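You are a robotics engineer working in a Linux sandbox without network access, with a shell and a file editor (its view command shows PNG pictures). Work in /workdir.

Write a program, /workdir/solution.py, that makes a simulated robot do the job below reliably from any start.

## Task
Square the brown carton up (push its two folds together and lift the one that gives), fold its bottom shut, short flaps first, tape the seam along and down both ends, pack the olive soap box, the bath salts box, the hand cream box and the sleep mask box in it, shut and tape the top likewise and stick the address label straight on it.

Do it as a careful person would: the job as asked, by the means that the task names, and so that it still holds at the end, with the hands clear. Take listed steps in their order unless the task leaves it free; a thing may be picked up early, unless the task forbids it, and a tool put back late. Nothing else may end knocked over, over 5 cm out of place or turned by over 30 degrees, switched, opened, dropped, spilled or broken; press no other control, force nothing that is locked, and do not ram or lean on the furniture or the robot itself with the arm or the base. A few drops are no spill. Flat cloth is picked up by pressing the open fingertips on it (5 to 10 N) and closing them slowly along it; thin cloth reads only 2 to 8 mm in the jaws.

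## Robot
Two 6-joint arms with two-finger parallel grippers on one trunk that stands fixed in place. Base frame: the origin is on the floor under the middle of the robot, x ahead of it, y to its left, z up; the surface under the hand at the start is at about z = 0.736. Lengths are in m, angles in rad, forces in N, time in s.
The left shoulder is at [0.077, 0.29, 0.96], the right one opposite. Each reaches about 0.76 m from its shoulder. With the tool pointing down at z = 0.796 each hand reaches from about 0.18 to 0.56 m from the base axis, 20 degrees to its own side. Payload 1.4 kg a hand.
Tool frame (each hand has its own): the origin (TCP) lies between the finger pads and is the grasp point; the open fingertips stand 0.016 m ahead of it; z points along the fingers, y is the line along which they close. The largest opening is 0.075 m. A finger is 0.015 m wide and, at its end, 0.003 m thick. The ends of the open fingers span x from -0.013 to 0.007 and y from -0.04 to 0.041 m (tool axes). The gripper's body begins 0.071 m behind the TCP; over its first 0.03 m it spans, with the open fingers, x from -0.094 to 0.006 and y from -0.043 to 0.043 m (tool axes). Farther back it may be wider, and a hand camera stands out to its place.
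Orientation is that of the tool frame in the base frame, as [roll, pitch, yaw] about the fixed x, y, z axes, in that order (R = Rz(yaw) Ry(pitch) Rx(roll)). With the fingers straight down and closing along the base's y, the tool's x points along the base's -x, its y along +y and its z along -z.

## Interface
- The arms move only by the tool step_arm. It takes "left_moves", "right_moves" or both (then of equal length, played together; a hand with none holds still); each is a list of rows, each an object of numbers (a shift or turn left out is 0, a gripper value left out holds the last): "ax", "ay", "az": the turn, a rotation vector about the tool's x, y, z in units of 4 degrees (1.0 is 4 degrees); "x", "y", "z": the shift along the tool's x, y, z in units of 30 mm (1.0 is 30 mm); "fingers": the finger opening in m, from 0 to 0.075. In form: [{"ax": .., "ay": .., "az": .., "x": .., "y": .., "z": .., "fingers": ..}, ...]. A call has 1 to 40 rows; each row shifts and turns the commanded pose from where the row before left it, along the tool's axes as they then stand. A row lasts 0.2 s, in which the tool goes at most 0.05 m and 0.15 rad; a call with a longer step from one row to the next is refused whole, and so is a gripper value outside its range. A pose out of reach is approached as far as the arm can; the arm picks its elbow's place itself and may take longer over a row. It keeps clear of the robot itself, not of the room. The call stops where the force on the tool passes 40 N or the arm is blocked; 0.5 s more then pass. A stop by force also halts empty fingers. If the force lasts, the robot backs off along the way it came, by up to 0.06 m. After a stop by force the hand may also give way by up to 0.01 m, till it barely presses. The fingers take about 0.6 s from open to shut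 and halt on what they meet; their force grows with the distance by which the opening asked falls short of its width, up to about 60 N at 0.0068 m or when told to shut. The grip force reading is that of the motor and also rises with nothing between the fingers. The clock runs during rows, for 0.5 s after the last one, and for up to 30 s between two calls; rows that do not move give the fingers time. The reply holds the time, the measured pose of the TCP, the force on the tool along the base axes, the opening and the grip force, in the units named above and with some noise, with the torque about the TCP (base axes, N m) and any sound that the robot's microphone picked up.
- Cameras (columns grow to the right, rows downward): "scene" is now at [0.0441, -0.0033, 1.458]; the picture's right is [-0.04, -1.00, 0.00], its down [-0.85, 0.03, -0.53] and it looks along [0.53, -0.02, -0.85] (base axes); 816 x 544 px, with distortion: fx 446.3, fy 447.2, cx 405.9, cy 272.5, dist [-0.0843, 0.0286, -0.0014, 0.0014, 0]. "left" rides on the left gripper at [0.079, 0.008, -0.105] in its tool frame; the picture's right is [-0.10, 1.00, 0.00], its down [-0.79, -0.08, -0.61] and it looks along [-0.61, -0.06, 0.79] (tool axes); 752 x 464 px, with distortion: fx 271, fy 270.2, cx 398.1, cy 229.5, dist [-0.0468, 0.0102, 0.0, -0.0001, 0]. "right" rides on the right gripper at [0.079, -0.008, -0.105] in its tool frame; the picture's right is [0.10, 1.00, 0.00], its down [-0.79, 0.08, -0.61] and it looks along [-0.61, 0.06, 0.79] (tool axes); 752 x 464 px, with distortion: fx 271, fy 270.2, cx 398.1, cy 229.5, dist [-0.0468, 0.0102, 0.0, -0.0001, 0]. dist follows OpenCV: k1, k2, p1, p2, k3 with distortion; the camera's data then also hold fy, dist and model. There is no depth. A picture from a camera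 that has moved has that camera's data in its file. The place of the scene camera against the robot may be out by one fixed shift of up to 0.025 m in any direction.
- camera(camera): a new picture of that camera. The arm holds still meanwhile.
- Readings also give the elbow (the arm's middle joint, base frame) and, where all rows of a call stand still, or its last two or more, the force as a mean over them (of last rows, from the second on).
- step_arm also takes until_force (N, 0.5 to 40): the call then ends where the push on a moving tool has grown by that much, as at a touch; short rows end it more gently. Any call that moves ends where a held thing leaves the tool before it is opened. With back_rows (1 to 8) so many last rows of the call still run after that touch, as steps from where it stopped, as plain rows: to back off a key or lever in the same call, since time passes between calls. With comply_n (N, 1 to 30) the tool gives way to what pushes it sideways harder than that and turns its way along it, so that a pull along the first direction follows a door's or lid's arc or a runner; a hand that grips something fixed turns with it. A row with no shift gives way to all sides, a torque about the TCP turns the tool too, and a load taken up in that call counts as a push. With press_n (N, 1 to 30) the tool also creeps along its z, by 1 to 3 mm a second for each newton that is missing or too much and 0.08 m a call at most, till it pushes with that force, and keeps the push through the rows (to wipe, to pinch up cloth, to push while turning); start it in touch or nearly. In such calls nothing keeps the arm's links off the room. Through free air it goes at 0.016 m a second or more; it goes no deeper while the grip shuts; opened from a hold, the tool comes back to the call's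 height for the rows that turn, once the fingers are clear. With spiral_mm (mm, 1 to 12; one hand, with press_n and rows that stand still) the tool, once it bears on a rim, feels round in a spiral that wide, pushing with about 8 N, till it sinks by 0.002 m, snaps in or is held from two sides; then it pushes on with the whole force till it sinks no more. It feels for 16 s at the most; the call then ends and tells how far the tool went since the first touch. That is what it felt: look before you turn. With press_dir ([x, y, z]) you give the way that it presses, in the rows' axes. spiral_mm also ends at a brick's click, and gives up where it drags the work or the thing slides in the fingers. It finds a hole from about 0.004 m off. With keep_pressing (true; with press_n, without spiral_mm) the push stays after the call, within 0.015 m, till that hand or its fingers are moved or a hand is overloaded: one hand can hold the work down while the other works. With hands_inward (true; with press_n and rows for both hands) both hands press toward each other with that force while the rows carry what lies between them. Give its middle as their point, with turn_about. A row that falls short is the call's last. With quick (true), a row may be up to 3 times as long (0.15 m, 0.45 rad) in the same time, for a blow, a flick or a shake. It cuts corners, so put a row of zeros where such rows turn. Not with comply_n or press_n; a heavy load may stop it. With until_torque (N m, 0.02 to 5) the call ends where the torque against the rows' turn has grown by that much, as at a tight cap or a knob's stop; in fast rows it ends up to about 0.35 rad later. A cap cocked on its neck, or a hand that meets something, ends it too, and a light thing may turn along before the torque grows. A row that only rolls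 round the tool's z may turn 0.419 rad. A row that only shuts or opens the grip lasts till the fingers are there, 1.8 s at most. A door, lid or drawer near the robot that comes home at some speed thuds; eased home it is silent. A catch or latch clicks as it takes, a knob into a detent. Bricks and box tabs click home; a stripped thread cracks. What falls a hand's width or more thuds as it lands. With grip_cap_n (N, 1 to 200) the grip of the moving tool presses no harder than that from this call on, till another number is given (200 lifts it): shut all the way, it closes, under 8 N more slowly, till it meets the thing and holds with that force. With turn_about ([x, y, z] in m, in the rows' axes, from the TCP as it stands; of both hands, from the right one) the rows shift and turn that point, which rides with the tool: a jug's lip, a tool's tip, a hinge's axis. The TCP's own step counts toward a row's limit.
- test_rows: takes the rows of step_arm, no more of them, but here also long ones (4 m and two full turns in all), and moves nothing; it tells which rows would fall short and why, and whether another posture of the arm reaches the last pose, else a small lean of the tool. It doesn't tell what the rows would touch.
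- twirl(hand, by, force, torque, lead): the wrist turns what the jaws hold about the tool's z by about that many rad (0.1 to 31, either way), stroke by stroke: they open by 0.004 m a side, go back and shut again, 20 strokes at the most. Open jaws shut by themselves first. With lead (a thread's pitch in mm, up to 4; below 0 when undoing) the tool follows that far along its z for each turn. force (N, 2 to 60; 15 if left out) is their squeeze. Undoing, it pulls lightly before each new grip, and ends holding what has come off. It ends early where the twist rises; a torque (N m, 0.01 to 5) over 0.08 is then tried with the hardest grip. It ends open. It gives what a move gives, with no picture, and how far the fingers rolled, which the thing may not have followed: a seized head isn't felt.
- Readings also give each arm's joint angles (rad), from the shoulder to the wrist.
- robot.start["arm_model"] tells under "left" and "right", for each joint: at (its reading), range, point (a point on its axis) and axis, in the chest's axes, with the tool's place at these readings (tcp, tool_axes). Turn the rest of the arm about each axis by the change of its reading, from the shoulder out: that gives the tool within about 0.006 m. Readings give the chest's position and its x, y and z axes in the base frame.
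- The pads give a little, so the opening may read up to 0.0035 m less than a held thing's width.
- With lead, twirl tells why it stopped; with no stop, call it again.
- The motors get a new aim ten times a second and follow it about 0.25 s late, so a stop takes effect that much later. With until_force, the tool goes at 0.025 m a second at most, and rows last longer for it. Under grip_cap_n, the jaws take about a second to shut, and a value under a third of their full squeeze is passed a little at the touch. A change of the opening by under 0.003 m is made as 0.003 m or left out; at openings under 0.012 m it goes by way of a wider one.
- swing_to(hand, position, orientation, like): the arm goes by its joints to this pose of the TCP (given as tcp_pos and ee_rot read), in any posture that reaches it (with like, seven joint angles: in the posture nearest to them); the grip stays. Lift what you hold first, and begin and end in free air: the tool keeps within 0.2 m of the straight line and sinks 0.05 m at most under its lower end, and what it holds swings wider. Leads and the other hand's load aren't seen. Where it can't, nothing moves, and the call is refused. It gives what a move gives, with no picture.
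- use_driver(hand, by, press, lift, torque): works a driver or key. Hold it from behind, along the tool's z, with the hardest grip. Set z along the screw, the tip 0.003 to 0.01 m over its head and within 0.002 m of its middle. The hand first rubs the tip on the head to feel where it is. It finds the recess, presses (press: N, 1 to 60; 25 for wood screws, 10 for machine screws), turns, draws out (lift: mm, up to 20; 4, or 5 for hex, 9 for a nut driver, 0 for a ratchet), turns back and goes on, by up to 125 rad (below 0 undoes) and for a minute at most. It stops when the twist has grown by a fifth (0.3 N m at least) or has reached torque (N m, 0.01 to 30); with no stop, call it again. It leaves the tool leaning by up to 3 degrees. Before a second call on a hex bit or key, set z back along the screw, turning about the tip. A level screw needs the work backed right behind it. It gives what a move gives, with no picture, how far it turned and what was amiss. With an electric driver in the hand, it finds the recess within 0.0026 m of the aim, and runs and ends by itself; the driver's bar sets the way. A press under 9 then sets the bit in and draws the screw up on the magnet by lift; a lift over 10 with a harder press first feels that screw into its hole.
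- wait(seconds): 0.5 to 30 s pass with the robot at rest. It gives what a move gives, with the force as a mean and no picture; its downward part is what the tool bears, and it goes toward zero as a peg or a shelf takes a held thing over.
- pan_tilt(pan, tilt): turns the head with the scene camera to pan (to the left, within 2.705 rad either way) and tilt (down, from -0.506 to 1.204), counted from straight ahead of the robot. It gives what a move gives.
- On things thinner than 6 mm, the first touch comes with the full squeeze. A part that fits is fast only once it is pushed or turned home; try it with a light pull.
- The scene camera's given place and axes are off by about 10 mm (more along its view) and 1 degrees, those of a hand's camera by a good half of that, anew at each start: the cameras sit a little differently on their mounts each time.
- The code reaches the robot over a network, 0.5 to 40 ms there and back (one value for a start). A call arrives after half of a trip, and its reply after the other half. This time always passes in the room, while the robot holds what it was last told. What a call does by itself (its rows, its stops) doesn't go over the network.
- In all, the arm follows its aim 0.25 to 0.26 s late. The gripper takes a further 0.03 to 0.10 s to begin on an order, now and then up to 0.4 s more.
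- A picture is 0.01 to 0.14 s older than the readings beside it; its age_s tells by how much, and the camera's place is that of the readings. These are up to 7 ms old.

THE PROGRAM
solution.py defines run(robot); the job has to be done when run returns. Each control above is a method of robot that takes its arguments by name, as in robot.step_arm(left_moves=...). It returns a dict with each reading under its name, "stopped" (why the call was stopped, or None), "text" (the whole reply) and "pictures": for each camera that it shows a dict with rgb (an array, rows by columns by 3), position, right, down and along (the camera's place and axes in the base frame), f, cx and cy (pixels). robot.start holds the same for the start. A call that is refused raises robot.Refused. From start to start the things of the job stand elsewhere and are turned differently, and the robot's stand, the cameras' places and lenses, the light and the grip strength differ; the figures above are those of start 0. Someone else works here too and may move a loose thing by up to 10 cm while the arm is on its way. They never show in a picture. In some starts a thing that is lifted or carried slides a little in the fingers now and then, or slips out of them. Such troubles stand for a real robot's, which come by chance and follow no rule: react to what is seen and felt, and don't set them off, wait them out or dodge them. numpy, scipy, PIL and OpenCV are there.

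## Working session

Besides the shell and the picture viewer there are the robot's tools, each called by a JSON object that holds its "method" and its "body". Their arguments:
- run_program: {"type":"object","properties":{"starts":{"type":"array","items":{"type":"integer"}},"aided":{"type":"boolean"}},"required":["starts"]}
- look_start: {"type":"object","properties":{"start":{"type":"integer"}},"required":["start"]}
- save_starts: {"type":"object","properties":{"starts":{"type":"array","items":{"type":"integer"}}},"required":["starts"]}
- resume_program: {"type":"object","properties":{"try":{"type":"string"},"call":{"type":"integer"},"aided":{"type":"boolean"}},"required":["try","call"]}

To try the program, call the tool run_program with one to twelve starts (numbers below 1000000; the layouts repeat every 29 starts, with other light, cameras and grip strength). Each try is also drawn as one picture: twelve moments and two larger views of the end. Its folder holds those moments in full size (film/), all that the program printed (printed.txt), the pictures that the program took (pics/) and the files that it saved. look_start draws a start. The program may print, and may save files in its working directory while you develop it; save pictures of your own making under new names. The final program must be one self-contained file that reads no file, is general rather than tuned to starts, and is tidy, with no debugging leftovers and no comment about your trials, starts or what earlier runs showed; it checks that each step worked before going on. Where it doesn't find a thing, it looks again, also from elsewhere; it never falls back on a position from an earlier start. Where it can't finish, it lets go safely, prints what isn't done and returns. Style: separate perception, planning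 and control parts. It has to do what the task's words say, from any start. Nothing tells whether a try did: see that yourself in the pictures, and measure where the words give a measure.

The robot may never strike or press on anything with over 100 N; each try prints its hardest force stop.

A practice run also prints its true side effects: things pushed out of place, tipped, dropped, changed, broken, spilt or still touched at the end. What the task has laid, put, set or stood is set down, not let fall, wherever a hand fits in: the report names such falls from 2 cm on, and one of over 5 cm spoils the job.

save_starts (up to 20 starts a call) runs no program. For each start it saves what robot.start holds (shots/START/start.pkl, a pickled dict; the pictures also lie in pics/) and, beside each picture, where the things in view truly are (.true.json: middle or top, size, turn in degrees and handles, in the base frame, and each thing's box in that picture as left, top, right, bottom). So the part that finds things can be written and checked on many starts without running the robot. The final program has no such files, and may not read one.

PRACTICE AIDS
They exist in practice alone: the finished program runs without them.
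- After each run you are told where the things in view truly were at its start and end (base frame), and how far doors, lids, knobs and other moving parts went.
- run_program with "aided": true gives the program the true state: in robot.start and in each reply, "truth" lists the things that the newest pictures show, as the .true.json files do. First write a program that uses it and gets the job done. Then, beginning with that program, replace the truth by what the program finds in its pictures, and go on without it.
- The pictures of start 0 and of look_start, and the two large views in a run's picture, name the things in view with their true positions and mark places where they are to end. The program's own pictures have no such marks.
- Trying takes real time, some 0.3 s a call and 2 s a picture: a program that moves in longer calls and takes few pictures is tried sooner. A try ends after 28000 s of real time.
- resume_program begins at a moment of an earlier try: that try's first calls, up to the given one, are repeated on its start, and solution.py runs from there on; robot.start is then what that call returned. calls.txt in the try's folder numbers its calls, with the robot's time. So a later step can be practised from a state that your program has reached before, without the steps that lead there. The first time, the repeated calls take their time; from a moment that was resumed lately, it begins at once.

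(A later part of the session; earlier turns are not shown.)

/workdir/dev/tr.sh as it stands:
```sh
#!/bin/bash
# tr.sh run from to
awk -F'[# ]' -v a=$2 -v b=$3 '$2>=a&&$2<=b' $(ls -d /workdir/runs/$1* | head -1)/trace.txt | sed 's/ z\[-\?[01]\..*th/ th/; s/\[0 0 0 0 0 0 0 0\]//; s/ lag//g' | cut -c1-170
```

```bash
cd /workdir && ls && wc -l src/* && dev/tr.sh 073 301 345 | cut -c1-400 | head -120
```

```text
dev
old
pics
runs
shots
solution.py
src
start0
tmp
   325 src/00_base.py
   141 src/05_things.py
   240 src/10_control.py
   167 src/20_pictures.py
   139 src/30_calib.py
   176 src/35_outlines.py
   177 src/40_carton.py
    81 src/45_senses.py
   124 src/50_plan.py
   187 src/55_rehearse.py
   648 src/60_moves.py
    95 src/70_perform.py
   317 src/80_job.py
  2817 total
#301 find carton d[-3 1 -1] r[0 1 -1] th90 up[3 1 1 12] lo[88 90 89 90] ERR d[0 -1 -2] r[0 0 0] th-0 up[2 0 2 13] lo[0 1 0 0] ag0.89
#302 pick_box:512 l[-1 1 -3] P[0 0 1] w74.7 C[424 -130 793] y-90 th90 [90 0 90 90 -1 0 1 -1]
#303 pick_box:512 l[-2 1 -1] P[0 0 1] w74.7 C[424 -130 793] y-90 th90 [90 0 90 90 -1 0 1 -1]
#304 pick_box:512 l[3 -1 0] P[0 0 1] w74.7 C[424 -130 793] y-90 th90 [90 0 90 90 -1 0 1 -1]
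#306 box d[-2 0 0] r[0 0 -1] ERR d[-1 0 0] r[0 0 0]
#307 pick_box:515 l[2 -1 1] P[0 0 1] w74.7 C[424 -130 793] y-90 th90 [90 0 90 90 -1 0 1 -1]
#308 pick_box:515 l[0 0 0] P[0 0 0] w74.7 C[424 -130 793] y-90 th90 [90 0 90 90 -1 0 1 -1]
#309 pick_box:516 l[-1 0 0] P[0 0 1] w74.7 C[424 -130 793] y-90 th90 [90 0 90 90 -1 0 1 -1]
#310 pick_box:517 l[-2 0 -2] P[0 1 2] w51.8 C[424 -130 793] y-90 th90 [90 0 90 90 -1 0 1 -1]
#311 pick_box:519 l[2 -1 4] P[0 0 -2] w31.4 C[424 -130 793] y-90 th90 [90 0 90 90 -1 0 1 -1]
#313 perform:149 l[-1 -1 0] P[0 0 0] w10.4 r[0 0 0] P[0 0 0] w0.0 C[424 -130 793] y-90 th90 [90 0 90 90 -1 0 1 -1]
#314 put_back:647 l[1 -2 0] P[0 0 0] w0.0 C[424 -130 793] y-90 th90 [90 0 90 90 -1 0 1 -1]
#315 put_back:647 l[1 0 1] P[0 0 -1] w0.0 C[424 -130 793] y-90 th90 [90 0 90 90 -1 0 1 -1]
#316 put_back:648 l[1 0 20] P[1 -4 -12] w0.0 C[424 -130 793] y-90 th90 [90 0 90 90 -1 0 1 -1]
#317 rest:34 l[0 0 7] P[1 0 -1] w0.0 C[424 -130 794] y-90 th90 [0 90 0 0 -1 1 1 -1]
#318 rest:34 r[-2 3 -1] P[2 -1 0] w0.0 C[424 -130 794] y-90 th90 [0 90 0 0 -1 1 1 -1]
#320 find carton d[-1 -1 0] r[0 0 0] th91 up[2 0 1 12] lo[88 90 89 90] ERR d[-2 -1 -2] r[0 1 0] th0 up[1 0 2 13] lo[0 1 0 0] ag0.84
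#322 find gun d[3 1 0] r[0 0 0] ERR d[-2 0 0] r[0 0 0]
#324 find box d[1 5 0] r[0 0 -1] ERR d[0 0 0] r[0 0 1]
#326 find box d[0 0 0] r[0 0 2] ERR d[0 0 0] r[0 0 0]
#328 find box d[-1 -1 0] r[0 0 0] ERR d[-1 1 -1] r[0 0 0]
#330 find box d[0 -2 0] r[0 0 -1] ERR d[0 -2 1] r[0 0 1]
#332 find label d[4 -1 -1] r[0 0 -2] ERR d[2 0 -4] r[0 0 -1]
#333 pick_box:512 r[-12 3 -3] P[0 -1 3] w74.7 C[424 -130 793] y-90 th90 [90 0 90 90 -1 0 1 -1]
#334 pick_box:512 r[-3 -2 -1] P[0 -1 3] w74.7 C[424 -130 793] y-90 th90 [90 0 90 90 -1 0 1 -1]
#335 pick_box:512 r[1 -3 0] P[0 -1 4] w74.7 C[424 -130 793] y-90 th90 [90 0 90 90 -1 0 1 -1]
#337 box d[6 1 0] r[0 0 1] ERR d[5 1 0] r[0 0 2]
#338 pick_box:515 r[2 1 2] P[0 -1 2] w74.7 C[424 -130 794] y-90 th90 [0 90 0 0 -1 1 1 -1]
#339 pick_box:515 r[-3 -4 -8] P[0 -1 5] w74.7 C[424 -130 794] y-90 th90 [0 90 0 0 -1 1 1 -1]
#340 pick_box:515 r[1 2 4] P[0 -1 4] w74.7 C[424 -130 794] y-90 th90 [0 90 0 0 -1 1 1 -1]
#341 pick_box:516 r[0 3 7] P[1 -1 2] w74.7 C[424 -130 794] y-90 th90 [0 90 0 0 -1 1 1 -1]
#342 pick_box:517 r[0 4 2] P[0 -1 4] w53.3 C[424 -130 793] y-90 th90 [0 90 0 0 -1 0 1 -1]
#343 pick_box:519 r[0 1 13] P[0 -1 2] w21.5 C[424 -130 794] y-90 th90 [0 90 0 0 -1 1 1 -1]
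#345 perform:149 l[0 0 0] P[0 0 0] w0.0 r[-1 0 1] P[0 0 0] w0.4 C[424 -130 794] y-90 th90 [0 90 0 0 -1 1 1 -1]
```

```bash
cd /workdir && cat src/60_moves.py
```

```text
# ======================================================================================
# Planning: the manoeuvres
# ======================================================================================
# In this part the angles of hands, flaps and the gun are in degrees, and forces in N.

FLAT_BALLS = filling(FLAT_HALF + 0.002, 0.025)
CARTON_BALLS, HANGING_BALLS = filling((0.122, 0.092, 0.0), 0.03), filling((0.15, 0.085, LONG_HINGE + FLAP), 0.03)
FEET = CORNERS[::2] * (0.1, 0.07, 0.0)


def slanting(frame, along, across=0.0, roll=0.0):
    """The tool rotation that points down, leaning toward a frame's x and y; unrolled, it closes along that y."""
    return frame[1] @ rot_x(rad(across)) @ tool(0, along, roll)


def touching(frame, point, R, force=(0.0, 0.0, 0.0), at=TIP):
    """The tool pose that brings the fingertips to a point of a frame, and pushes with a force in its axes."""
    return pushing(holding(place(frame, point), R, at), frame[1] @ force)


def spot(do, height, *yaws):
    """A level pose between the arms, for the carton."""
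    return vec(do.choose(0.3, 0.42, 0.62), do.choose(-0.32, -0.16, 0.0), height), rot_z(rad(do.choose(*yaws)))


def load_of(grip, balls, weight, centre=(0.0, 0.0, 0.0), point=None):
    """The load of a hand whose pose is `grip` in the frame of the thing that it holds."""
    return Load(np.column_stack([local(grip, balls[:, :3]), balls[:, 3]]), weight, local(grip, centre), TIP if point is None else local(grip, point))


def slide(do, carton, box, way):
    """Slide the carton through some poses under two fingertips on its top. Its box is given as pose and top corner."""
    pose, (length, width, height) = box
    points = {hand: vec(-SIDE[hand] * do.choose(0.2, 0.65, 0.85) * length, do.choose(-0.7, 0.0, 0.7) * width, height) for hand in HANDS}
    R = {hand: tool(do.choose(-110, -15 - 45 * SIDE[hand], 80), do.choose(0, 20, 50), do.choose(-90, 0, 90)) for hand in HANDS}

    def tips(pose, lift, force, before=None):
        do.among([(pose, box[1])])
        drag = {hand: 0.4 * level(place(pose, points[hand]) - place(before, points[hand]) + 1e-6) if before else 0 * UP for hand in HANDS}
        return {hand: pushing(touching(pose, points[hand] + lift * UP, R[hand]), force * (drag[hand] - UP)) for hand in HANDS}

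    do.mind(*(0.05 * (R[hand][2, 0] + 0.4 * abs(R[hand][2, 1]) + 0.25) for hand in HANDS))   # the tips' camera side is slippery
    do.travel(0.0, **tips(pose, 0.025, 0))
    do.see("carton", carton)
    for force in (0, 4):
        do.move(0.012, **tips(pose, 0, force))
    for before, pose in zip([pose] + way, way):
        do.move(0.012, **tips(before, 0, 4, blend(before, pose, -0.1)))
        do.move(0.012, **tips(pose, 0, 4, before))
    for lift in (0, 0.03):
        do.move(0.012, **tips(pose, lift, 0))


# ---- Squaring the carton up

def shift_flat(do, carton, following):
    """Slide the flat carton to where a manoeuvre can follow."""
    flat = flat_of(carton)
    goal = spot(do, flat[0][2], -120, -90, -60)
    bulge = vec(do.choose(-0.1, 0.0, 0.1), do.choose(-0.1, 0.0, 0.1), 0.0)
    way = [shifted(blend(flat, goal, t)[:2], 4 * t * (1 - t) * bulge) for t in np.linspace(0, 1, 6)[1:]]
    for pose in way:
        do.fit_in(pose, FLAT_BALLS, FEET * 0.6)
    slide(do, carton, (flat, FLAT_HALF * (1, 1, 1.6)), way)
    do.ahead(following, carton.moved(flat, goal))
    return carton.moved(flat, goal)


def open_up(do, carton, drop):
    """Push the flat carton's folds together and lift the right one until the walls stand; gives it as it then lies.

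    It gives only if the pushes meet the seams of its folds. So the left fingertips stand on the table, and the right hand
    leans and rests its idle finger on the carton, with the other one lower by `drop`."""
    flat, across = flat_of(carton), {hand: do.choose(-10, 0, 35) for hand in HANDS}
    leans = {"left": [13, 13] + [do.choose(23, 26, 32)] * 2 + [32],
             "right": [deg(drop / 0.022 / np.cos(rad(across["right"])))] + [do.choose(18, 20, 30)] * 4}
    opening, offset = {"left": 0.0, "right": 0.022}, dict.fromkeys(HANDS, np.zeros(3))

    def tip(hand, x, z=0.001, force=(0, 0, 0), angle=0.0):
        R = slanting(flat, SIDE[hand] * np.interp(angle, (0, 7, 9, 40, 75), leans[hand]), across[hand], -90)
        return shifted(touching(flat, (x, 0.0, z), R, force, TIP - opening[hand] / 2 * Y), offset[hand])

    def lift(angle, radius, force):
        x, _, z = vec((LONG - SHORT) / 2, 0.0, BOARD) + rot_y(-rad(angle)) @ (radius, 0.0, -0.008 * angle / 88)
        push = -force * unit((x + FLAT_HALF[0], 0.0, z - BOARD))
        do.among(lying(flat, rad(angle)).panels()[LEFT::4] if angle > 70 else [])
        do.move(0.008, left=tip("left", -0.192, force=(-push[0], 0, -2.5 - force / 15), angle=angle), right=tip("right", x, z, push, angle))
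        return x, z

    def slack():
        lags = do.see("lags", dict.fromkeys(HANDS, np.zeros(3)))
        return (lags["right"] - lags["left"]) @ flat[1][:, 0]

    do.among([(above(flat, BOARD), vec(*FLAT_HALF[:2], BOARD))])
    do.fit_in(flat, np.zeros((1, 4)), [(-0.225, -0.02, 0.0), (0.19, -0.02, 0.0)])
    do.travel(opening["left"], left=tip("left", -0.2, 0.045))
    do.travel(0.034, right=tip("right", 0.19, 0.04))
    flat = flat_of(do.see("carton", carton))
    do.move(0.015, settle=HANDS, left=tip("left", -0.2, 0.025), right=tip("right", 0.19, 0.02))
    do.move(0.006, left=tip("left", -0.2, force=(0, 0, -3)), right=tip("right", 0.19, BOARD, (0, 0, -3.5)))
    do.grip(right=opening["right"])
    offset = do.see("lags", offset)
    offset = {**offset, "right": offset["right"] + flat[1][:, 0] * ((offset["left"] - offset["right"]) @ flat[1][:, 0])}
    flat = shifted(flat, -0.008 * flat[1][:, 0])
    do.move(0.004, left=tip("left", -0.192, force=(0, 0, -3)), right=tip("right", 0.189, BOARD, (-2, 0, -3)))
    do.move(0.004, left=tip("left", -0.192, force=(10, 0, -4)), right=tip("right", 0.19, BOARD, (-10, 0, -4.5)))
    lift(3, SHORT, 10)
    lift(7, SHORT, 10)
    before = slack()
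    for stage in ((9, SHORT, 22), (15, SHORT, 22), (28, SHORT, 10)):
        lift(*stage)
    if slack() > before + 0.005:
        lift(2, SHORT, 10)
        do.move(0.008, left=[tip("left", -0.192), tip("left", -0.21, 0.045)], right=[tip("right", 0.19, BOARD), tip("right", 0.2, 0.04)])
        return lying(flat, carton.angle)
    for stage in ((40, 0.159, 4), (60, 0.158, 3), (75, 0.15, 2), (90, 0.148, 1.5)):
        x, z = lift(*stage)
    do.among([])
    do.move(0.012, right=[tip("right", x + 0.02, z + 0.02, angle=90), tip("right", x + 0.125, z + 0.02, angle=90)])
    do.move(0.02, left=[tip("left", -0.205, 0.02, angle=90), tip("left", -0.215, 0.1, angle=90)])
    carton = lying(flat, rad(26))
    do.ahead(lift_and_shear, carton, {hand: flap_grip(do, hand) for hand in HANDS})
    return carton


def flap_grip(do, hand):
    """A hand's pose in the frame of the short flap that it holds by the free edge."""
    along = do.choose(-0.045, -0.03, 0.03) if hand == "left" else do.choose(-0.035, 0.0, 0.03)
    return vec(along, 0.0, FLAP - 0.022), tool(0, do.choose(-30, 0, 30), 180 * (hand == "left"))


def lift_and_shear(do, carton, grips):
    """Lift the lying carton by its short flaps, and shear it past square so that it will stay nearly square."""
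    own = grips["left"][0], rot_x(rad(do.choose(64, 73, 78)) - carton.angle) @ grips["left"][1]
    outward = carton.pose[1][:, 2]
    do.among(carton.panels())
    do.travel(0.05, left=shifted(compose(carton.flap(LEFT), own), 0.025 * outward + 0.005 * UP))
    carton = do.see("carton", carton)
    first = compose(carton.flap(LEFT), own)
    do.among(carton.panels(but=[LEFT]))
    do.move(0.015, settle=["left"], left=first)
    do.grip(left=0.028)
    do.among([])
    do.move(0.01, {"left": 0.0}, left=shifted(first, 0.04 * UP - 0.005 * outward))
    do.take("left", BOARD, Load(weight=0.5))

    middle = vec(do.choose(0.4, 0.46, 0.52), do.choose(-0.12, 0.0, 0.08), carton.wall(NEAR)[0][2] + do.choose(0.24, 0.27, 0.34))
    aloft = middle, rot_z(rad(do.choose(-20, 0, 20))) @ rot_y(-rad(do.choose(40, 55, 65))) @ rot_z(-SQUARE)
    held = Carton(aloft, rad(do.choose(38, 50, 65))).flap(LEFT)
    hanging = Carton(aloft, rad(62)).folded([LEFT], -17)
    lifted = compose(above(first, 0.22), invert(grips["left"]))
    for t in (0.6, 1.0):
        hanging = hanging.moved(hanging.flap(LEFT), blend(lifted, held, t))
        do.fit_in(hanging.pose, HANGING_BALLS)
    do.move(0.02, settle=["left"], left=[above(first, 0.22), compose(held, grips["left"])])
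    hanging = do.see("hanging", hanging)

    second = compose(hanging.flap(RIGHT), grips["right"])
    do.among(hanging.panels())
    do.travel(0.06, right=backed(second, 0.055))
    do.move(0.015, settle=["right"], right=second)
    do.take("right", BOARD)
    do.among([])
    for angle, hold in ((70, 0), (100, 0), (134, 10), (82, 0)):
        carton = Carton(aloft, rad(angle))
        do.move(0.015, hold=hold, **{hand: compose(carton.flap(END_WALL[hand]), grips[hand]) for hand in HANDS})
    return carton


def stand_up(do, carton):
    """Square the lying carton up in the air, and stand it on its lower flaps."""
    grips, height = {hand: flap_grip(do, hand) for hand in HANDS}, carton.wall(NEAR)[0][2] - BOARD / 2
    aloft = lift_and_shear(do, carton, grips)
    carton = Carton(spot(do, height + LONG_HINGE + FLAP, -110, -88, -65), aloft.angle)
    do.fit_in(carton.pose, CARTON_BALLS, FEET)
    do.fit_in(blend(aloft.pose, above(carton.pose, 0.07), 0.6), HANGING_BALLS)
    carried, down = (compose(carton.flap(RIGHT, UPPER, rad(angle)), grips["right"]) for angle in (-12, -4))
    do.bear("right", Load(weight=0.5, source=down))
    do.release("left", 0.04)
    do.move(0.02, left=backed(compose(aloft.flap(LEFT), grips["left"]), 0.06))
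    do.among(aloft.panels())
    do.rest("left")
    do.among([])
    do.move(0.02, settle=["right"], right=[above(carried, 0.07), above(carried, 0.025)])
    do.move(0.008, right=[carried, pushing(down, -1.5 * UP)])
    do.release("right", 0.03)
    do.move(0.02, right=backed(down, 0.06))
    do.ahead(tuck, carton, DEEPEST)
    return carton


# ---- Folding

DEEPEST = 135       # a flap that is bent in so far stays nearly level


def on_flap(carton, hand, angle, along, R, force):
    """The pose in which a hand pushes its short flap shut with its fingertips."""
    return touching(carton.flap(END_WALL[hand], UPPER, rad(angle)), (along, -BOARD / 2, 0.055), R, force * Y)


def bearing(pose, other):
    """A hand's pose in which it holds the carton against the push of the other one."""
    return pushing(pose, -push_of(other) * (1, 1, 0))


def tuck(do, carton, deepest):
    """Hold the right flap and bend the left one in between the long ones, which also keeps the carton square."""
    grip = vec(do.choose(-0.03, 0.0, 0.02), 0.0, FLAP - 0.022), tool(0, do.choose(-30, 0, 35))
    leans, across = (do.choose(25, 32, 50), 24), (do.choose(0, 25, 40), do.choose(0, 20, 40))
    along, deepest = do.choose(0.0, 0.015, 0.035), min(deepest, 120)

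    def tip(angle, force):
        R = slanting(carton.pose, *(np.interp(angle, (70, 120), ends) for ends in (leans, across)), -90)
        return on_flap(carton, "left", angle, along, R, force)

    do.among(carton.panels())
    do.travel(0.04, right=backed(compose(carton.flap(RIGHT), grip), 0.055))
    do.travel(0.0, left=tip(deg(carton.flaps[UPPER, LEFT]) - 30, 0))
    carton = do.see("carton", carton)
    do.among(carton.panels(but=ENDS))
    do.move(0.015, right=compose(carton.flap(RIGHT), grip))
    do.take("right", BOARD)
    first = deg(carton.flaps[UPPER, LEFT])
    do.move(0.01, left=tip(first, 0))
    for angles, force in (([first + 5], 1), ([first + 25], 3), (np.linspace(first + 40, deepest, 5), 4)):
        held, tips = compose(carton.flap(RIGHT), grip), [tip(angle, force) for angle in angles]
        do.move(0.008, hold=len(tips), left=tips, right=[bearing(held, pose) for pose in tips])
        carton = Carton(carton.pose, SQUARE, carton.flaps)
        do.among(carton.panels(but=ENDS))
    do.move(0.015, left=[tip(angle, 0) for angle in (95, 70, 40)], right=held)
    do.release("right", 0.03)
    do.move(0.02, right=backed(held, 0.055))
    do.ahead(fold_flaps, carton.folded([LEFT], 70), DEEPEST)
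    return carton.folded([LEFT], 70)


def long_flap_grip(carton, hand, tilt, angle, force=0.0):
    """The pose in which a hand holds its long flap by the corner at its own end of the carton."""
    grip = vec(-0.1, 0.0, 0.07), tool(0, 90 - tilt, 90 - 90 * SIDE[hand])
    return pushing(compose(carton.flap(SIDE_WALL[hand], UPPER, rad(angle)), grip), -force * UP)


def fold_flaps(do, carton, deepest):
    """Fold the right flap and then the long ones. The left hand ends holding the near flap, which stands half open."""
    tilt = {"left": do.choose(10, 25, 45), "right": do.choose(25, 45, 65)}
    first = deg(carton.flaps[UPPER])

    def grip(hand, angle=None, force=0.0):
        return long_flap_grip(carton, hand, tilt[hand], deg(carton.flaps[UPPER, SIDE_WALL[hand]]) if angle is None else angle, force)

    def approach(hand, twist):
        R = grip(hand, deg(carton.flaps[UPPER, SIDE_WALL[hand]]) + twist)[1]
        do.among(carton.panels())
        do.travel(0.04, **{hand: (backed(grip(hand), 0.05)[0], R)})
        return R

    def seize(hand, R):
        do.among(carton.panels(but=ENDS + (SIDE_WALL[hand],)))
        do.move(0.015, **{hand: (grip(hand)[0], R)})
        do.take(hand, BOARD)

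    def bend(hand):
        do.move(0.02, **{hand: [grip(hand, angle, 2) for angle in np.linspace(first[SIDE_WALL[hand]] + 10, 45, 3)]})

    R = approach("left", do.choose(-5, 0, 5))
    carton = do.see("carton", carton)
    seize("left", R)
    if first[RIGHT] < 60:
        R = slanting(carton.pose, -do.choose(28, 35, 55), do.choose(-15, 0, 30), 180)
        tip = partial(on_flap, carton, "right", along=do.choose(-0.03, -0.02, 0.02), R=R)
        do.among(carton.panels(but=[NEAR]))
        do.travel(0.0, right=tip(first[RIGHT] - 22, force=0))
        do.among(carton.panels(but=ENDS + (NEAR,)))
        tips = [tip(first[RIGHT], force=0)] + [tip(angle, force=4) for angle in np.linspace(first[RIGHT] + 22, deepest, 6)]
        do.move(0.01, hold=6, right=tips, left=[bearing(grip("left"), pose) for pose in tips])
        do.move(0.02, right=[tip(angle, force=0) for angle in np.linspace(deepest - 15, 40, 4)], left=grip("left"))
        carton = carton.folded([RIGHT], 78)
    if first[NEAR] < 25:
        press = partial(touching, R=slanting(carton.pose, -do.choose(22, 30, 38), do.choose(-10, 0, 25)))
        do.among(carton.panels())
        do.travel(0.0, right=press(carton.pose, (-0.05, 0.03, SHORT_HINGE + 0.05)))
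        do.among(carton.panels(but=ENDS + (NEAR,)))
        do.move(0.012, right=press(carton.pose, (-0.05, 0.03, SHORT_HINGE - 0.02), force=-3 * UP))
        bend("left")
        do.move(0.02, right=press(carton.pose, (-0.02, 0.035, SHORT_HINGE + 0.1)))
< truncated lines 289-296 >
...for hand in HANDS})
    do.release("right", 0.03)
    do.move(0.02, right=backed(grip("right", 42), 0.06))
    return carton.folded(SIDES, 42), tilt["left"]


def draw(do, carton, tilt, following):
    """Draw the carton by its near flap, which the left hand holds, to where a manoeuvre can follow."""
    do.among([])
    goal = spot(do, carton.pose[0][2], -80, -55, -30)
    way = [carton.at(blend(carton.pose, goal, t)[:2]) for t in np.linspace(0, 1, 4)]
    for carton in way[1:]:
        do.fit_in(carton.pose, CARTON_BALLS, FEET)
    grips = [long_flap_grip(carton, "left", tilt, 42) for carton in way]
    do.move(0.015, left=[above(grip, 0.004) for grip in grips] + grips[-1:])
    do.release("left", 0.03)
    do.move(0.02, left=backed(grips[-1], 0.05))
    do.ahead(following, carton)
    return carton


def fold(do, carton, deepest):
    carton, tilt = fold_flaps(do, carton, deepest)
    do.among(carton.panels())
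    do.rest("right")
    return draw(do, carton, tilt, lambda do, carton: run_tape(do, carton, taping_grip(do)))


# ---- Taping

def gun_load(grip):
    return load_of(grip, GUN_BALLS, GUN_WEIGHT, GUN_CENTRE, ROLLER)


def take_gun(do, gun, grip, around=()):
    do.among(within_frame(gun, GUN_BOXES) + list(around))
    do.travel(0.06, right=above(compose(gun, grip), 0.07))
    gun = do.see("gun", gun)
    do.among(within_frame(gun, GUN_BOXES) + list(around))
    do.move(0.015, settle=["right"], right=[above(compose(gun, grip), 0.06), compose(gun, grip)])
    do.take("right", 2 * HANDLE[1][1], gun_load(grip))
    do.among(around)
    return gun


def lay_gun(do, gun, grip, around=()):
    do.move(0.012, right=compose(gun, grip))
    do.release("right", 0.035)
    do.among(within_frame(gun, GUN_BOXES) + list(around))
    do.move(0.025, right=above(compose(gun, grip), 0.07))


def move_gun(do, gun, goal):
    """Lay the gun in another pose near by."""
    grip = vec(-0.075, HANDLE[0][0][1], -0.003), tool(0, do.choose(-5, 5, 40))
    gun, lift = take_gun(do, gun, grip), do.choose(0.01, 0.015, 0.1)
    do.move(0.012, right=[above(compose(blend(gun, goal, t), grip), lift) for t in (0.0, 0.5, 1.0)])
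    lay_gun(do, goal, grip)
    return goal


def taping_grip(do):
    """The right hand's pose on the gun for taping; the wrist reaches it only if the gun lies well turned to the left."""
    return vec(-0.06, HANDLE[0][0][1], -0.003), tool(180, do.choose(-20, 0, 25))


def tape(do, carton, gun):
    grip = taping_grip(do)
    gun = take_gun(do, gun, grip, carton.panels())
    do.move(0.025, right=above(compose(gun, grip), 0.08))
    carton, grip = run_tape(do, carton, grip)
    do.travel(right=above(compose(gun, grip), 0.05))
    lay_gun(do, gun, grip, carton.panels())
    return carton


def run_tape(do, carton, grip):
    """Press the long flaps shut and tape up the right end, along the seam and down the left end, where the blade cuts."""
    wall, top = END + 0.0125, TOP + 0.0125

    def roller(x, z, elevation, force=(0.0, 0.0, 0.0)):
        pose = holding((x, 0.0, z), rot_y(rad(elevation)) @ rot_x(SQUARE), ROLLER)
        return pushing(compose(compose(carton.pose, pose), grip), carton.pose[1] @ force)

    def roll(*where, **left):
        do.move(0.008, steer=["right"], right=roller(*where), **left)

    rising, falling = do.choose(100, 108, 114), do.choose(34, 40, 43)
    do.among(carton.panels())
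    do.bear("right", gun_load(grip))
    do.travel(right=roller(wall + 0.035, 0.01, rising))
    grip = do.see("gun_grip", grip)
    do.bear("right", gun_load(grip))

    press = partial(touching, carton.pose, R=slanting(carton.pose, do.choose(35, 45, 60)))
    do.travel(OPEN, left=press((-0.075, 0.0, TOP + 0.08)))
    do.see("carton", carton)
    do.among(carton.panels(but=ENDS + SIDES))
    shut = carton.shut(UPPER)
    do.move(0.012, left=press((-0.075, 0.0, TOP + (0.0 if shut else 0.04)), force=(0, 0, 0 if shut else -5)))
    do.move(0.012, {"left": 0.035}, left=press((-0.075, 0.0, TOP), force=(0, 0, -12)))
    carton = do.see("carton", carton.folded(ENDS + SIDES, 90))
    do.among(carton.panels())

    do.move(0.015, settle=["right"], right=roller(wall + 0.012, -0.003, rising))
    roll(wall, -0.003, rising, -5 * X, left=press((-0.075, 0.0, TOP), force=(3, 0, -12)))
    roll(wall, 0.022, rising, -5 * X)
    roll(wall, 0.042, rising, -4 * X)
    roll(wall, top + 0.004, 104, left=press((-0.075, 0.0, TOP), force=(0, 0, -12)))
    roll(0.097, top + 0.004, 100)
    roll(0.097, top, 98, -7 * UP)
    roll(0.06, top, 90, -7 * UP)

    do.move(0.025, left=press((-0.115, 0.0, TOP + 0.05)))
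    R = carton.pose[1] @ tool(do.choose(-90, -35, 20), do.choose(20, 50, 62), do.choose(-100, -25, 50))
    steady = partial(touching, carton.pose, (do.choose(-0.09, -0.06, 0.05), do.choose(0.05, 0.06, 0.066), TOP), R)
    do.travel(0.0, left=above(backed(steady(), 0.03), 0.01))
    for x in (0.02, -0.03, -0.07):
        roll(x, top, 80 + 200 * x, -7 * UP)
    do.move(0.012, left=[steady(), steady((0, 0, -12))])
    roll(-0.102, top, 62, -6 * UP)
    roll(-0.104, top + 0.002, 62)
    roll(-wall - 0.006, top + 0.002, 55)
    roll(-wall - 0.006, 0.04, falling)
    for z, elevation in ((0.04, falling), (0.018, falling), (-0.003, falling), (-0.003, 52), (-0.003, 58)):
        roll(-wall, z, elevation, 4.5 * X, left=steady((-3, 0, -12)))
    roll(-wall - 0.03, -0.003, 56, left=steady((0, 0, -10)))
    do.move(0.02, left=[steady(), above(backed(steady(), 0.03), 0.01)])
    do.rest("left")
    return carton, grip


# ---- Carrying the carton

def carry(do, carton, way, spins):
    """Pinch the carton's end walls between the closed fingertips, and lead the point between them through level or rolled poses."""
    R = {hand: slanting((None, np.eye(3)), SIDE[hand] * do.choose(35, 50, 66), do.choose(*spins), do.choose(-105, -90, -75)) for hand in HANDS}

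    def tips(pose, gap, force, down=0.0):
        return {hand: touching(pose, -SIDE[hand] * (END + gap) * X, pose[1] @ R[hand], SIDE[hand] * force * X - down * pose[1][2]) for hand in HANDS}

    do.among(carton.panels())
    do.travel(0.0, **tips(way[0], 0.025, 0))
    do.see("carton", carton)
    do.move(0.01, **tips(way[0], 0, 0))
    do.move(0.01, **tips(way[0], 0, 11))
    do.among([])
    for pose in way[1:-1]:
        do.move(0.015, **tips(pose, 0, 11, -0.5))
    for gap, force, down in ((0, 11, 1.5), (0, 0, 0), (0.025, 0, 0)):
        do.move(0.01, **tips(way[-1], gap, force, down))


def roll_over(do, carton, height, lifts):
    """Roll the carton a quarter turn away from the robot, at these heights over the table."""
    start = place(carton.pose, -0.012 * UP), rot_z(heading(carton.pose[1][:, 0]))
    goal = spot(do, height, -115, -88, -60)
    way = [compose(blend((vec(*start[0][:2], height), start[1]), goal, t), (lift * UP, rot_x(-rad(angle))))
           for t, angle, lift in zip((0.4, 1, 1, 1), (10, 45, 80, 88), lifts)]
    carry(do, carton, [start] + way, (35, 65, 95))
    carton = carton.moved(start, compose(goal, (lifts[-1] * UP, rot_x(-SQUARE))))
    do.fit_in(above(goal, 0.03), CARTON_BALLS, FEET)
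    do.fit_in((place(carton.pose, -0.045 * UP), goal[1]), CARTON_BALLS, [(0.0, 0.05, 0.0)])
    return carton


def lay_down(do, carton, height):
    carton = roll_over(do, carton, height, (0.15, 0.155, 0.11, 0.084))
    do.ahead(roll_over, carton, height, (0.11, 0.118, 0.09, 0.0645))
    return carton


def set_upright(do, carton, height, following):
    carton = roll_over(do, carton, height, (0.11, 0.118, 0.09, 0.0645)).inverted()
    do.ahead(following, carton)
    return carton


def shift_shut(do, carton, following):
    """Slide the carton, whose upper end is shut, to where a manoeuvre can follow."""
    goal = spot(do, carton.pose[0][2], -115, -80, -35)
    way = [blend(carton.pose, goal, t)[:2] for t in (1 / 3, 2 / 3, 1)]
    for pose in way:
        do.fit_in(pose, CARTON_BALLS, FEET)
    slide(do, carton, (carton.pose, vec(END, SHORT / 2 + BOARD, TOP)), way)
    do.ahead(following, carton.at(goal))
    return carton.at(goal)


def shift_open(do, carton, following):
    """Carry the open carton to where a manoeuvre can follow."""
    start = above(carton.pose, 0.01)
    goal = spot(do, start[0][2], -115, -80, -35)
    way = [blend(start, goal, t)[:2] for t in np.linspace(0, 1, 4)]
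    carry(do, carton, [start] + [above(pose, 0.01) for pose in way] + [goal], (-10, 30, 80))
    for pose in way[1:]:
        do.fit_in(above(pose, -0.01), CARTON_BALLS, FEET)
    carton = carton.at(above(goal, -0.01))
    do.ahead(following, carton)
    return carton


# ---- Packing

QUARTERS = ((-1, 1), (1, 1), (-1, -1), (1, -1))
GENTLE = 14


def box_grip(do, half, *leans):
    """A hand's pose on one of the goods, which it holds across its width."""
    return holding((do.choose(-1, 0, 1) * (half[0] - 0.016), 0.0, max(half[2] - 0.024, 0.006 - half[2])), tool(0, do.choose(*leans)))


def pick_box(do, hand, name, box, grip, around):
    (pose, half), askew = box, compose((np.zeros(3), rot_x(rad(do.choose(-12, 0, 12)))), grip)
    do.among([box] + around)
    do.travel(min(2 * half[1] + 0.024, OPEN), **{hand: above(compose(pose, askew), 0.06)})
    pose = do.see("box", pose, name, half, hand)
    do.among([(pose, half)] + around)
    do.move(0.02, settle=[hand], **{hand: above(compose(pose, askew), 0.035)})
    do.move(0.012, **{hand: compose(pose, askew)})
    do.take(hand, 2 * half[1], load_of(grip, filling(half, 0.012), 1.0), GENTLE)
    do.among(around)
    do.move(0.02, **{hand: above(compose(pose, askew), 0.05)})


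def put_box(do, hand, box, grip, entry, carton, close=None):
    """Bring a box down from a height to its place, and let go of it. It may come down on an edge, and rock flat."""
    tilt = rad(do.choose(-26, 0, 26))
    pose = compose(box[0], compose(((0.003 + abs(tilt) * box[1][1]) * UP, rot_x(tilt)), grip))
    over = (pose[0] + (do.choose(-0.04, 0.0, 0.04), do.choose(-0.04, 0.0, 0.04), entry),
            turn(rad([do.choose(-25, 0, 25), do.choose(-25, 0, 25), 0.0])) @ pose[1])
    way = [(pose[0] + (over[0] - pose[0]) * (t * t, t * t, t), blend(pose, over, t * t)[1]) for t in (1.0, 0.75, 0.5, 0.3, 0.15)]
    do.among(carton.panels())
    do.travel(**{hand: over})
    if close:
        do.see("carton", carton)
        do.among(close)
    try:
        do.move(0.015, settle=[hand], **{hand: way[1:3]})
        do.move(0.01, **{hand: way[3:] + [pose]})
        do.release(hand, 0.011)
    finally:
        do.withdraw(hand, way[::-1])


def put_in(do, hand, half, grip, carton, quarter, packed):
    """Set a box down in a quarter of the carton; the far row goes close to its wall, so that the near one has room."""
    x = half[0] + do.choose(0.003, 0.008, 0.015)
    y = SHORT / 2 - half[1] - do.choose(0.008, 0.011, 0.016) if quarter[1] > 0 else do.choose(-0.04, -0.03, -0.005)
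    box = compose(carton.pose, (vec(quarter[0] * x, y, half[2] - SHORT_HINGE + BOARD / 2), rot_z(np.pi * (quarter[0] > 0)))), half
    walls = [(compose(pose, (-0.03 * Y, np.eye(3))), size + (0.0, 0.03, 0.0)) for pose, size in carton.panels()[:8]]
    do.mind(1.0, *(box_gaps(stacked([other]), corners(box)).min() - 0.003 for other in packed if local(carton.pose, other[0][0])[0] * quarter[0] > 0))
    put_box(do, hand, box, grip, 0.19, carton, walls + packed)
    return box


def try_packing(do, carton, halves, hand, packed=()):
    """A rehearsal of packing boxes of these half sizes."""
    packed = list(packed)
    for half, quarter in zip(halves, QUARTERS[len(packed):]):
        do.take(hand, 2 * half[1])
        packed.append(put_in(do, hand, half, box_grip(do, half, -30, -10, 20), carton, quarter, packed[:]))


def pack(do, carton, hand, name, box, packed):
    grip = box_grip(do, box[1], -30, -10, 20)
    pick_box(do, hand, name, box, grip, carton.panels())
    return put_in(do, hand, box[1], grip, carton, QUARTERS[len(packed)], packed)


def move_box(do, carton, hand, name, box, goal):
    grip = box_grip(do, box[1], -30, 0, 50)
    pick_box(do, hand, name, box, grip, carton.panels())
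    put_box(do, hand, (goal, box[1]), grip, 0.06, carton)
    return goal


# ---- Labelling

LABEL_SPOT = vec(0.0, -0.037, TOP), np.eye(3)
LABEL_LOAD = Load(np.array([(0.0, 0.0, 0.075, 0.05)]))


def pinch(label, hold, x, z, pitch):
    """The left hand's pose at the label's free end; `hold` is its turn and its offset across the label."""
    return compose(label, holding((x, hold[1], z), tool(hold[0], pitch, 90)))


def take_label(do, carton, label):
    """Peel the label off its feeder by its free end; gives the hold on it."""
    hold, pitch = (do.choose(-25, 0, 25), do.choose(-0.015, 0.0, 0.015)), do.choose(52, 65, 75)
    do.among(carton.panels() + within_frame(label, [FEEDER]))
    do.travel(0.036, left=pinch(label, hold, -0.075, 0.002, pitch))
    at = partial(pinch, do.see("label", label), hold, pitch=pitch)
    do.move(0.012, settle=["left"], left=[at(-0.07, -0.003), at(-0.039, -0.003)])
    do.take("left", 0.0)
    do.move(0.008, left=[at(-0.044, 0.017), at(-0.059, 0.057)])
    do.move(0.015, left=at(-0.099, 0.137))
    do.bear("left", LABEL_LOAD)
    do.ahead(lay_label, carton, hold)
    return hold


def dabs(label, lean, *places):
    """The right hand's poses as it dabs the label down at some places along it."""
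    R = slanting(label, -lean, 0, 180)
    return [touching(label, (x, 0.0, z), R, -force * UP) for x in places for z, force in ((0.014, 0), (0, 0), (0, 7), (0.014, 0))]


def lay_label(do, carton, hold):
    """Lay the label on the near half of the top and dab its far end down."""
    pitch, lean = do.choose(52, 60, 66), do.choose(5, 25, 45)

    def goal():
        return compose(carton.pose, LABEL_SPOT)

    def at(*points):
        return [pinch(goal(), hold, x, z, pitch) for x, z in points]

    do.among(carton.panels())
    do.bear("left", LABEL_LOAD)
    do.travel(0.045, right=above(dabs(goal(), lean, 0.12)[0], 0.035))
    do.travel(left=at((-0.013, 0.11))[0])
    carton = do.see("carton", carton)
    do.bear("left", Load())
    do.move(0.01, left=at((-0.013, 0.062), (-0.029, 0.04), (-0.038, 0.012)))
    do.move(0.015, right=dabs(goal(), lean, 0.04, 0.015)[:-1])
    do.release("left", 0.014)
    do.move(0.01, left=at((-0.075, 0.018), (-0.13, 0.06)))
    do.move(0.015, right=above(dabs(goal(), lean, 0.015)[0], 0.03))


def smooth_label(do, carton, label):
    way = dabs(label, do.choose(5, 25, 45), 0.045, 0.022, 0.0, -0.022, -0.045)
    do.among(carton.panels())
    do.travel(0.045, right=above(way[0], 0.02))
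    do.see("carton", carton)
    do.move(0.015, right=way + [above(way[-1], 0.02)])


# ---- Getting clear after a trouble

def back_off(do, hand, pose, work):
    """Lift a hand from where it is."""
    back = backed(pose, do.choose(0.0, 0.04, 0.06))
    do.among(work)
    do.move(0.015, **{hand: [back, above(back, do.choose(0.0, 0.05, 0.06))]})


def put_back(do, hand, source):
    do.travel(**{hand: above(source, 0.06)})
    do.move(0.012, **{hand: above(source, 0.002)})
```

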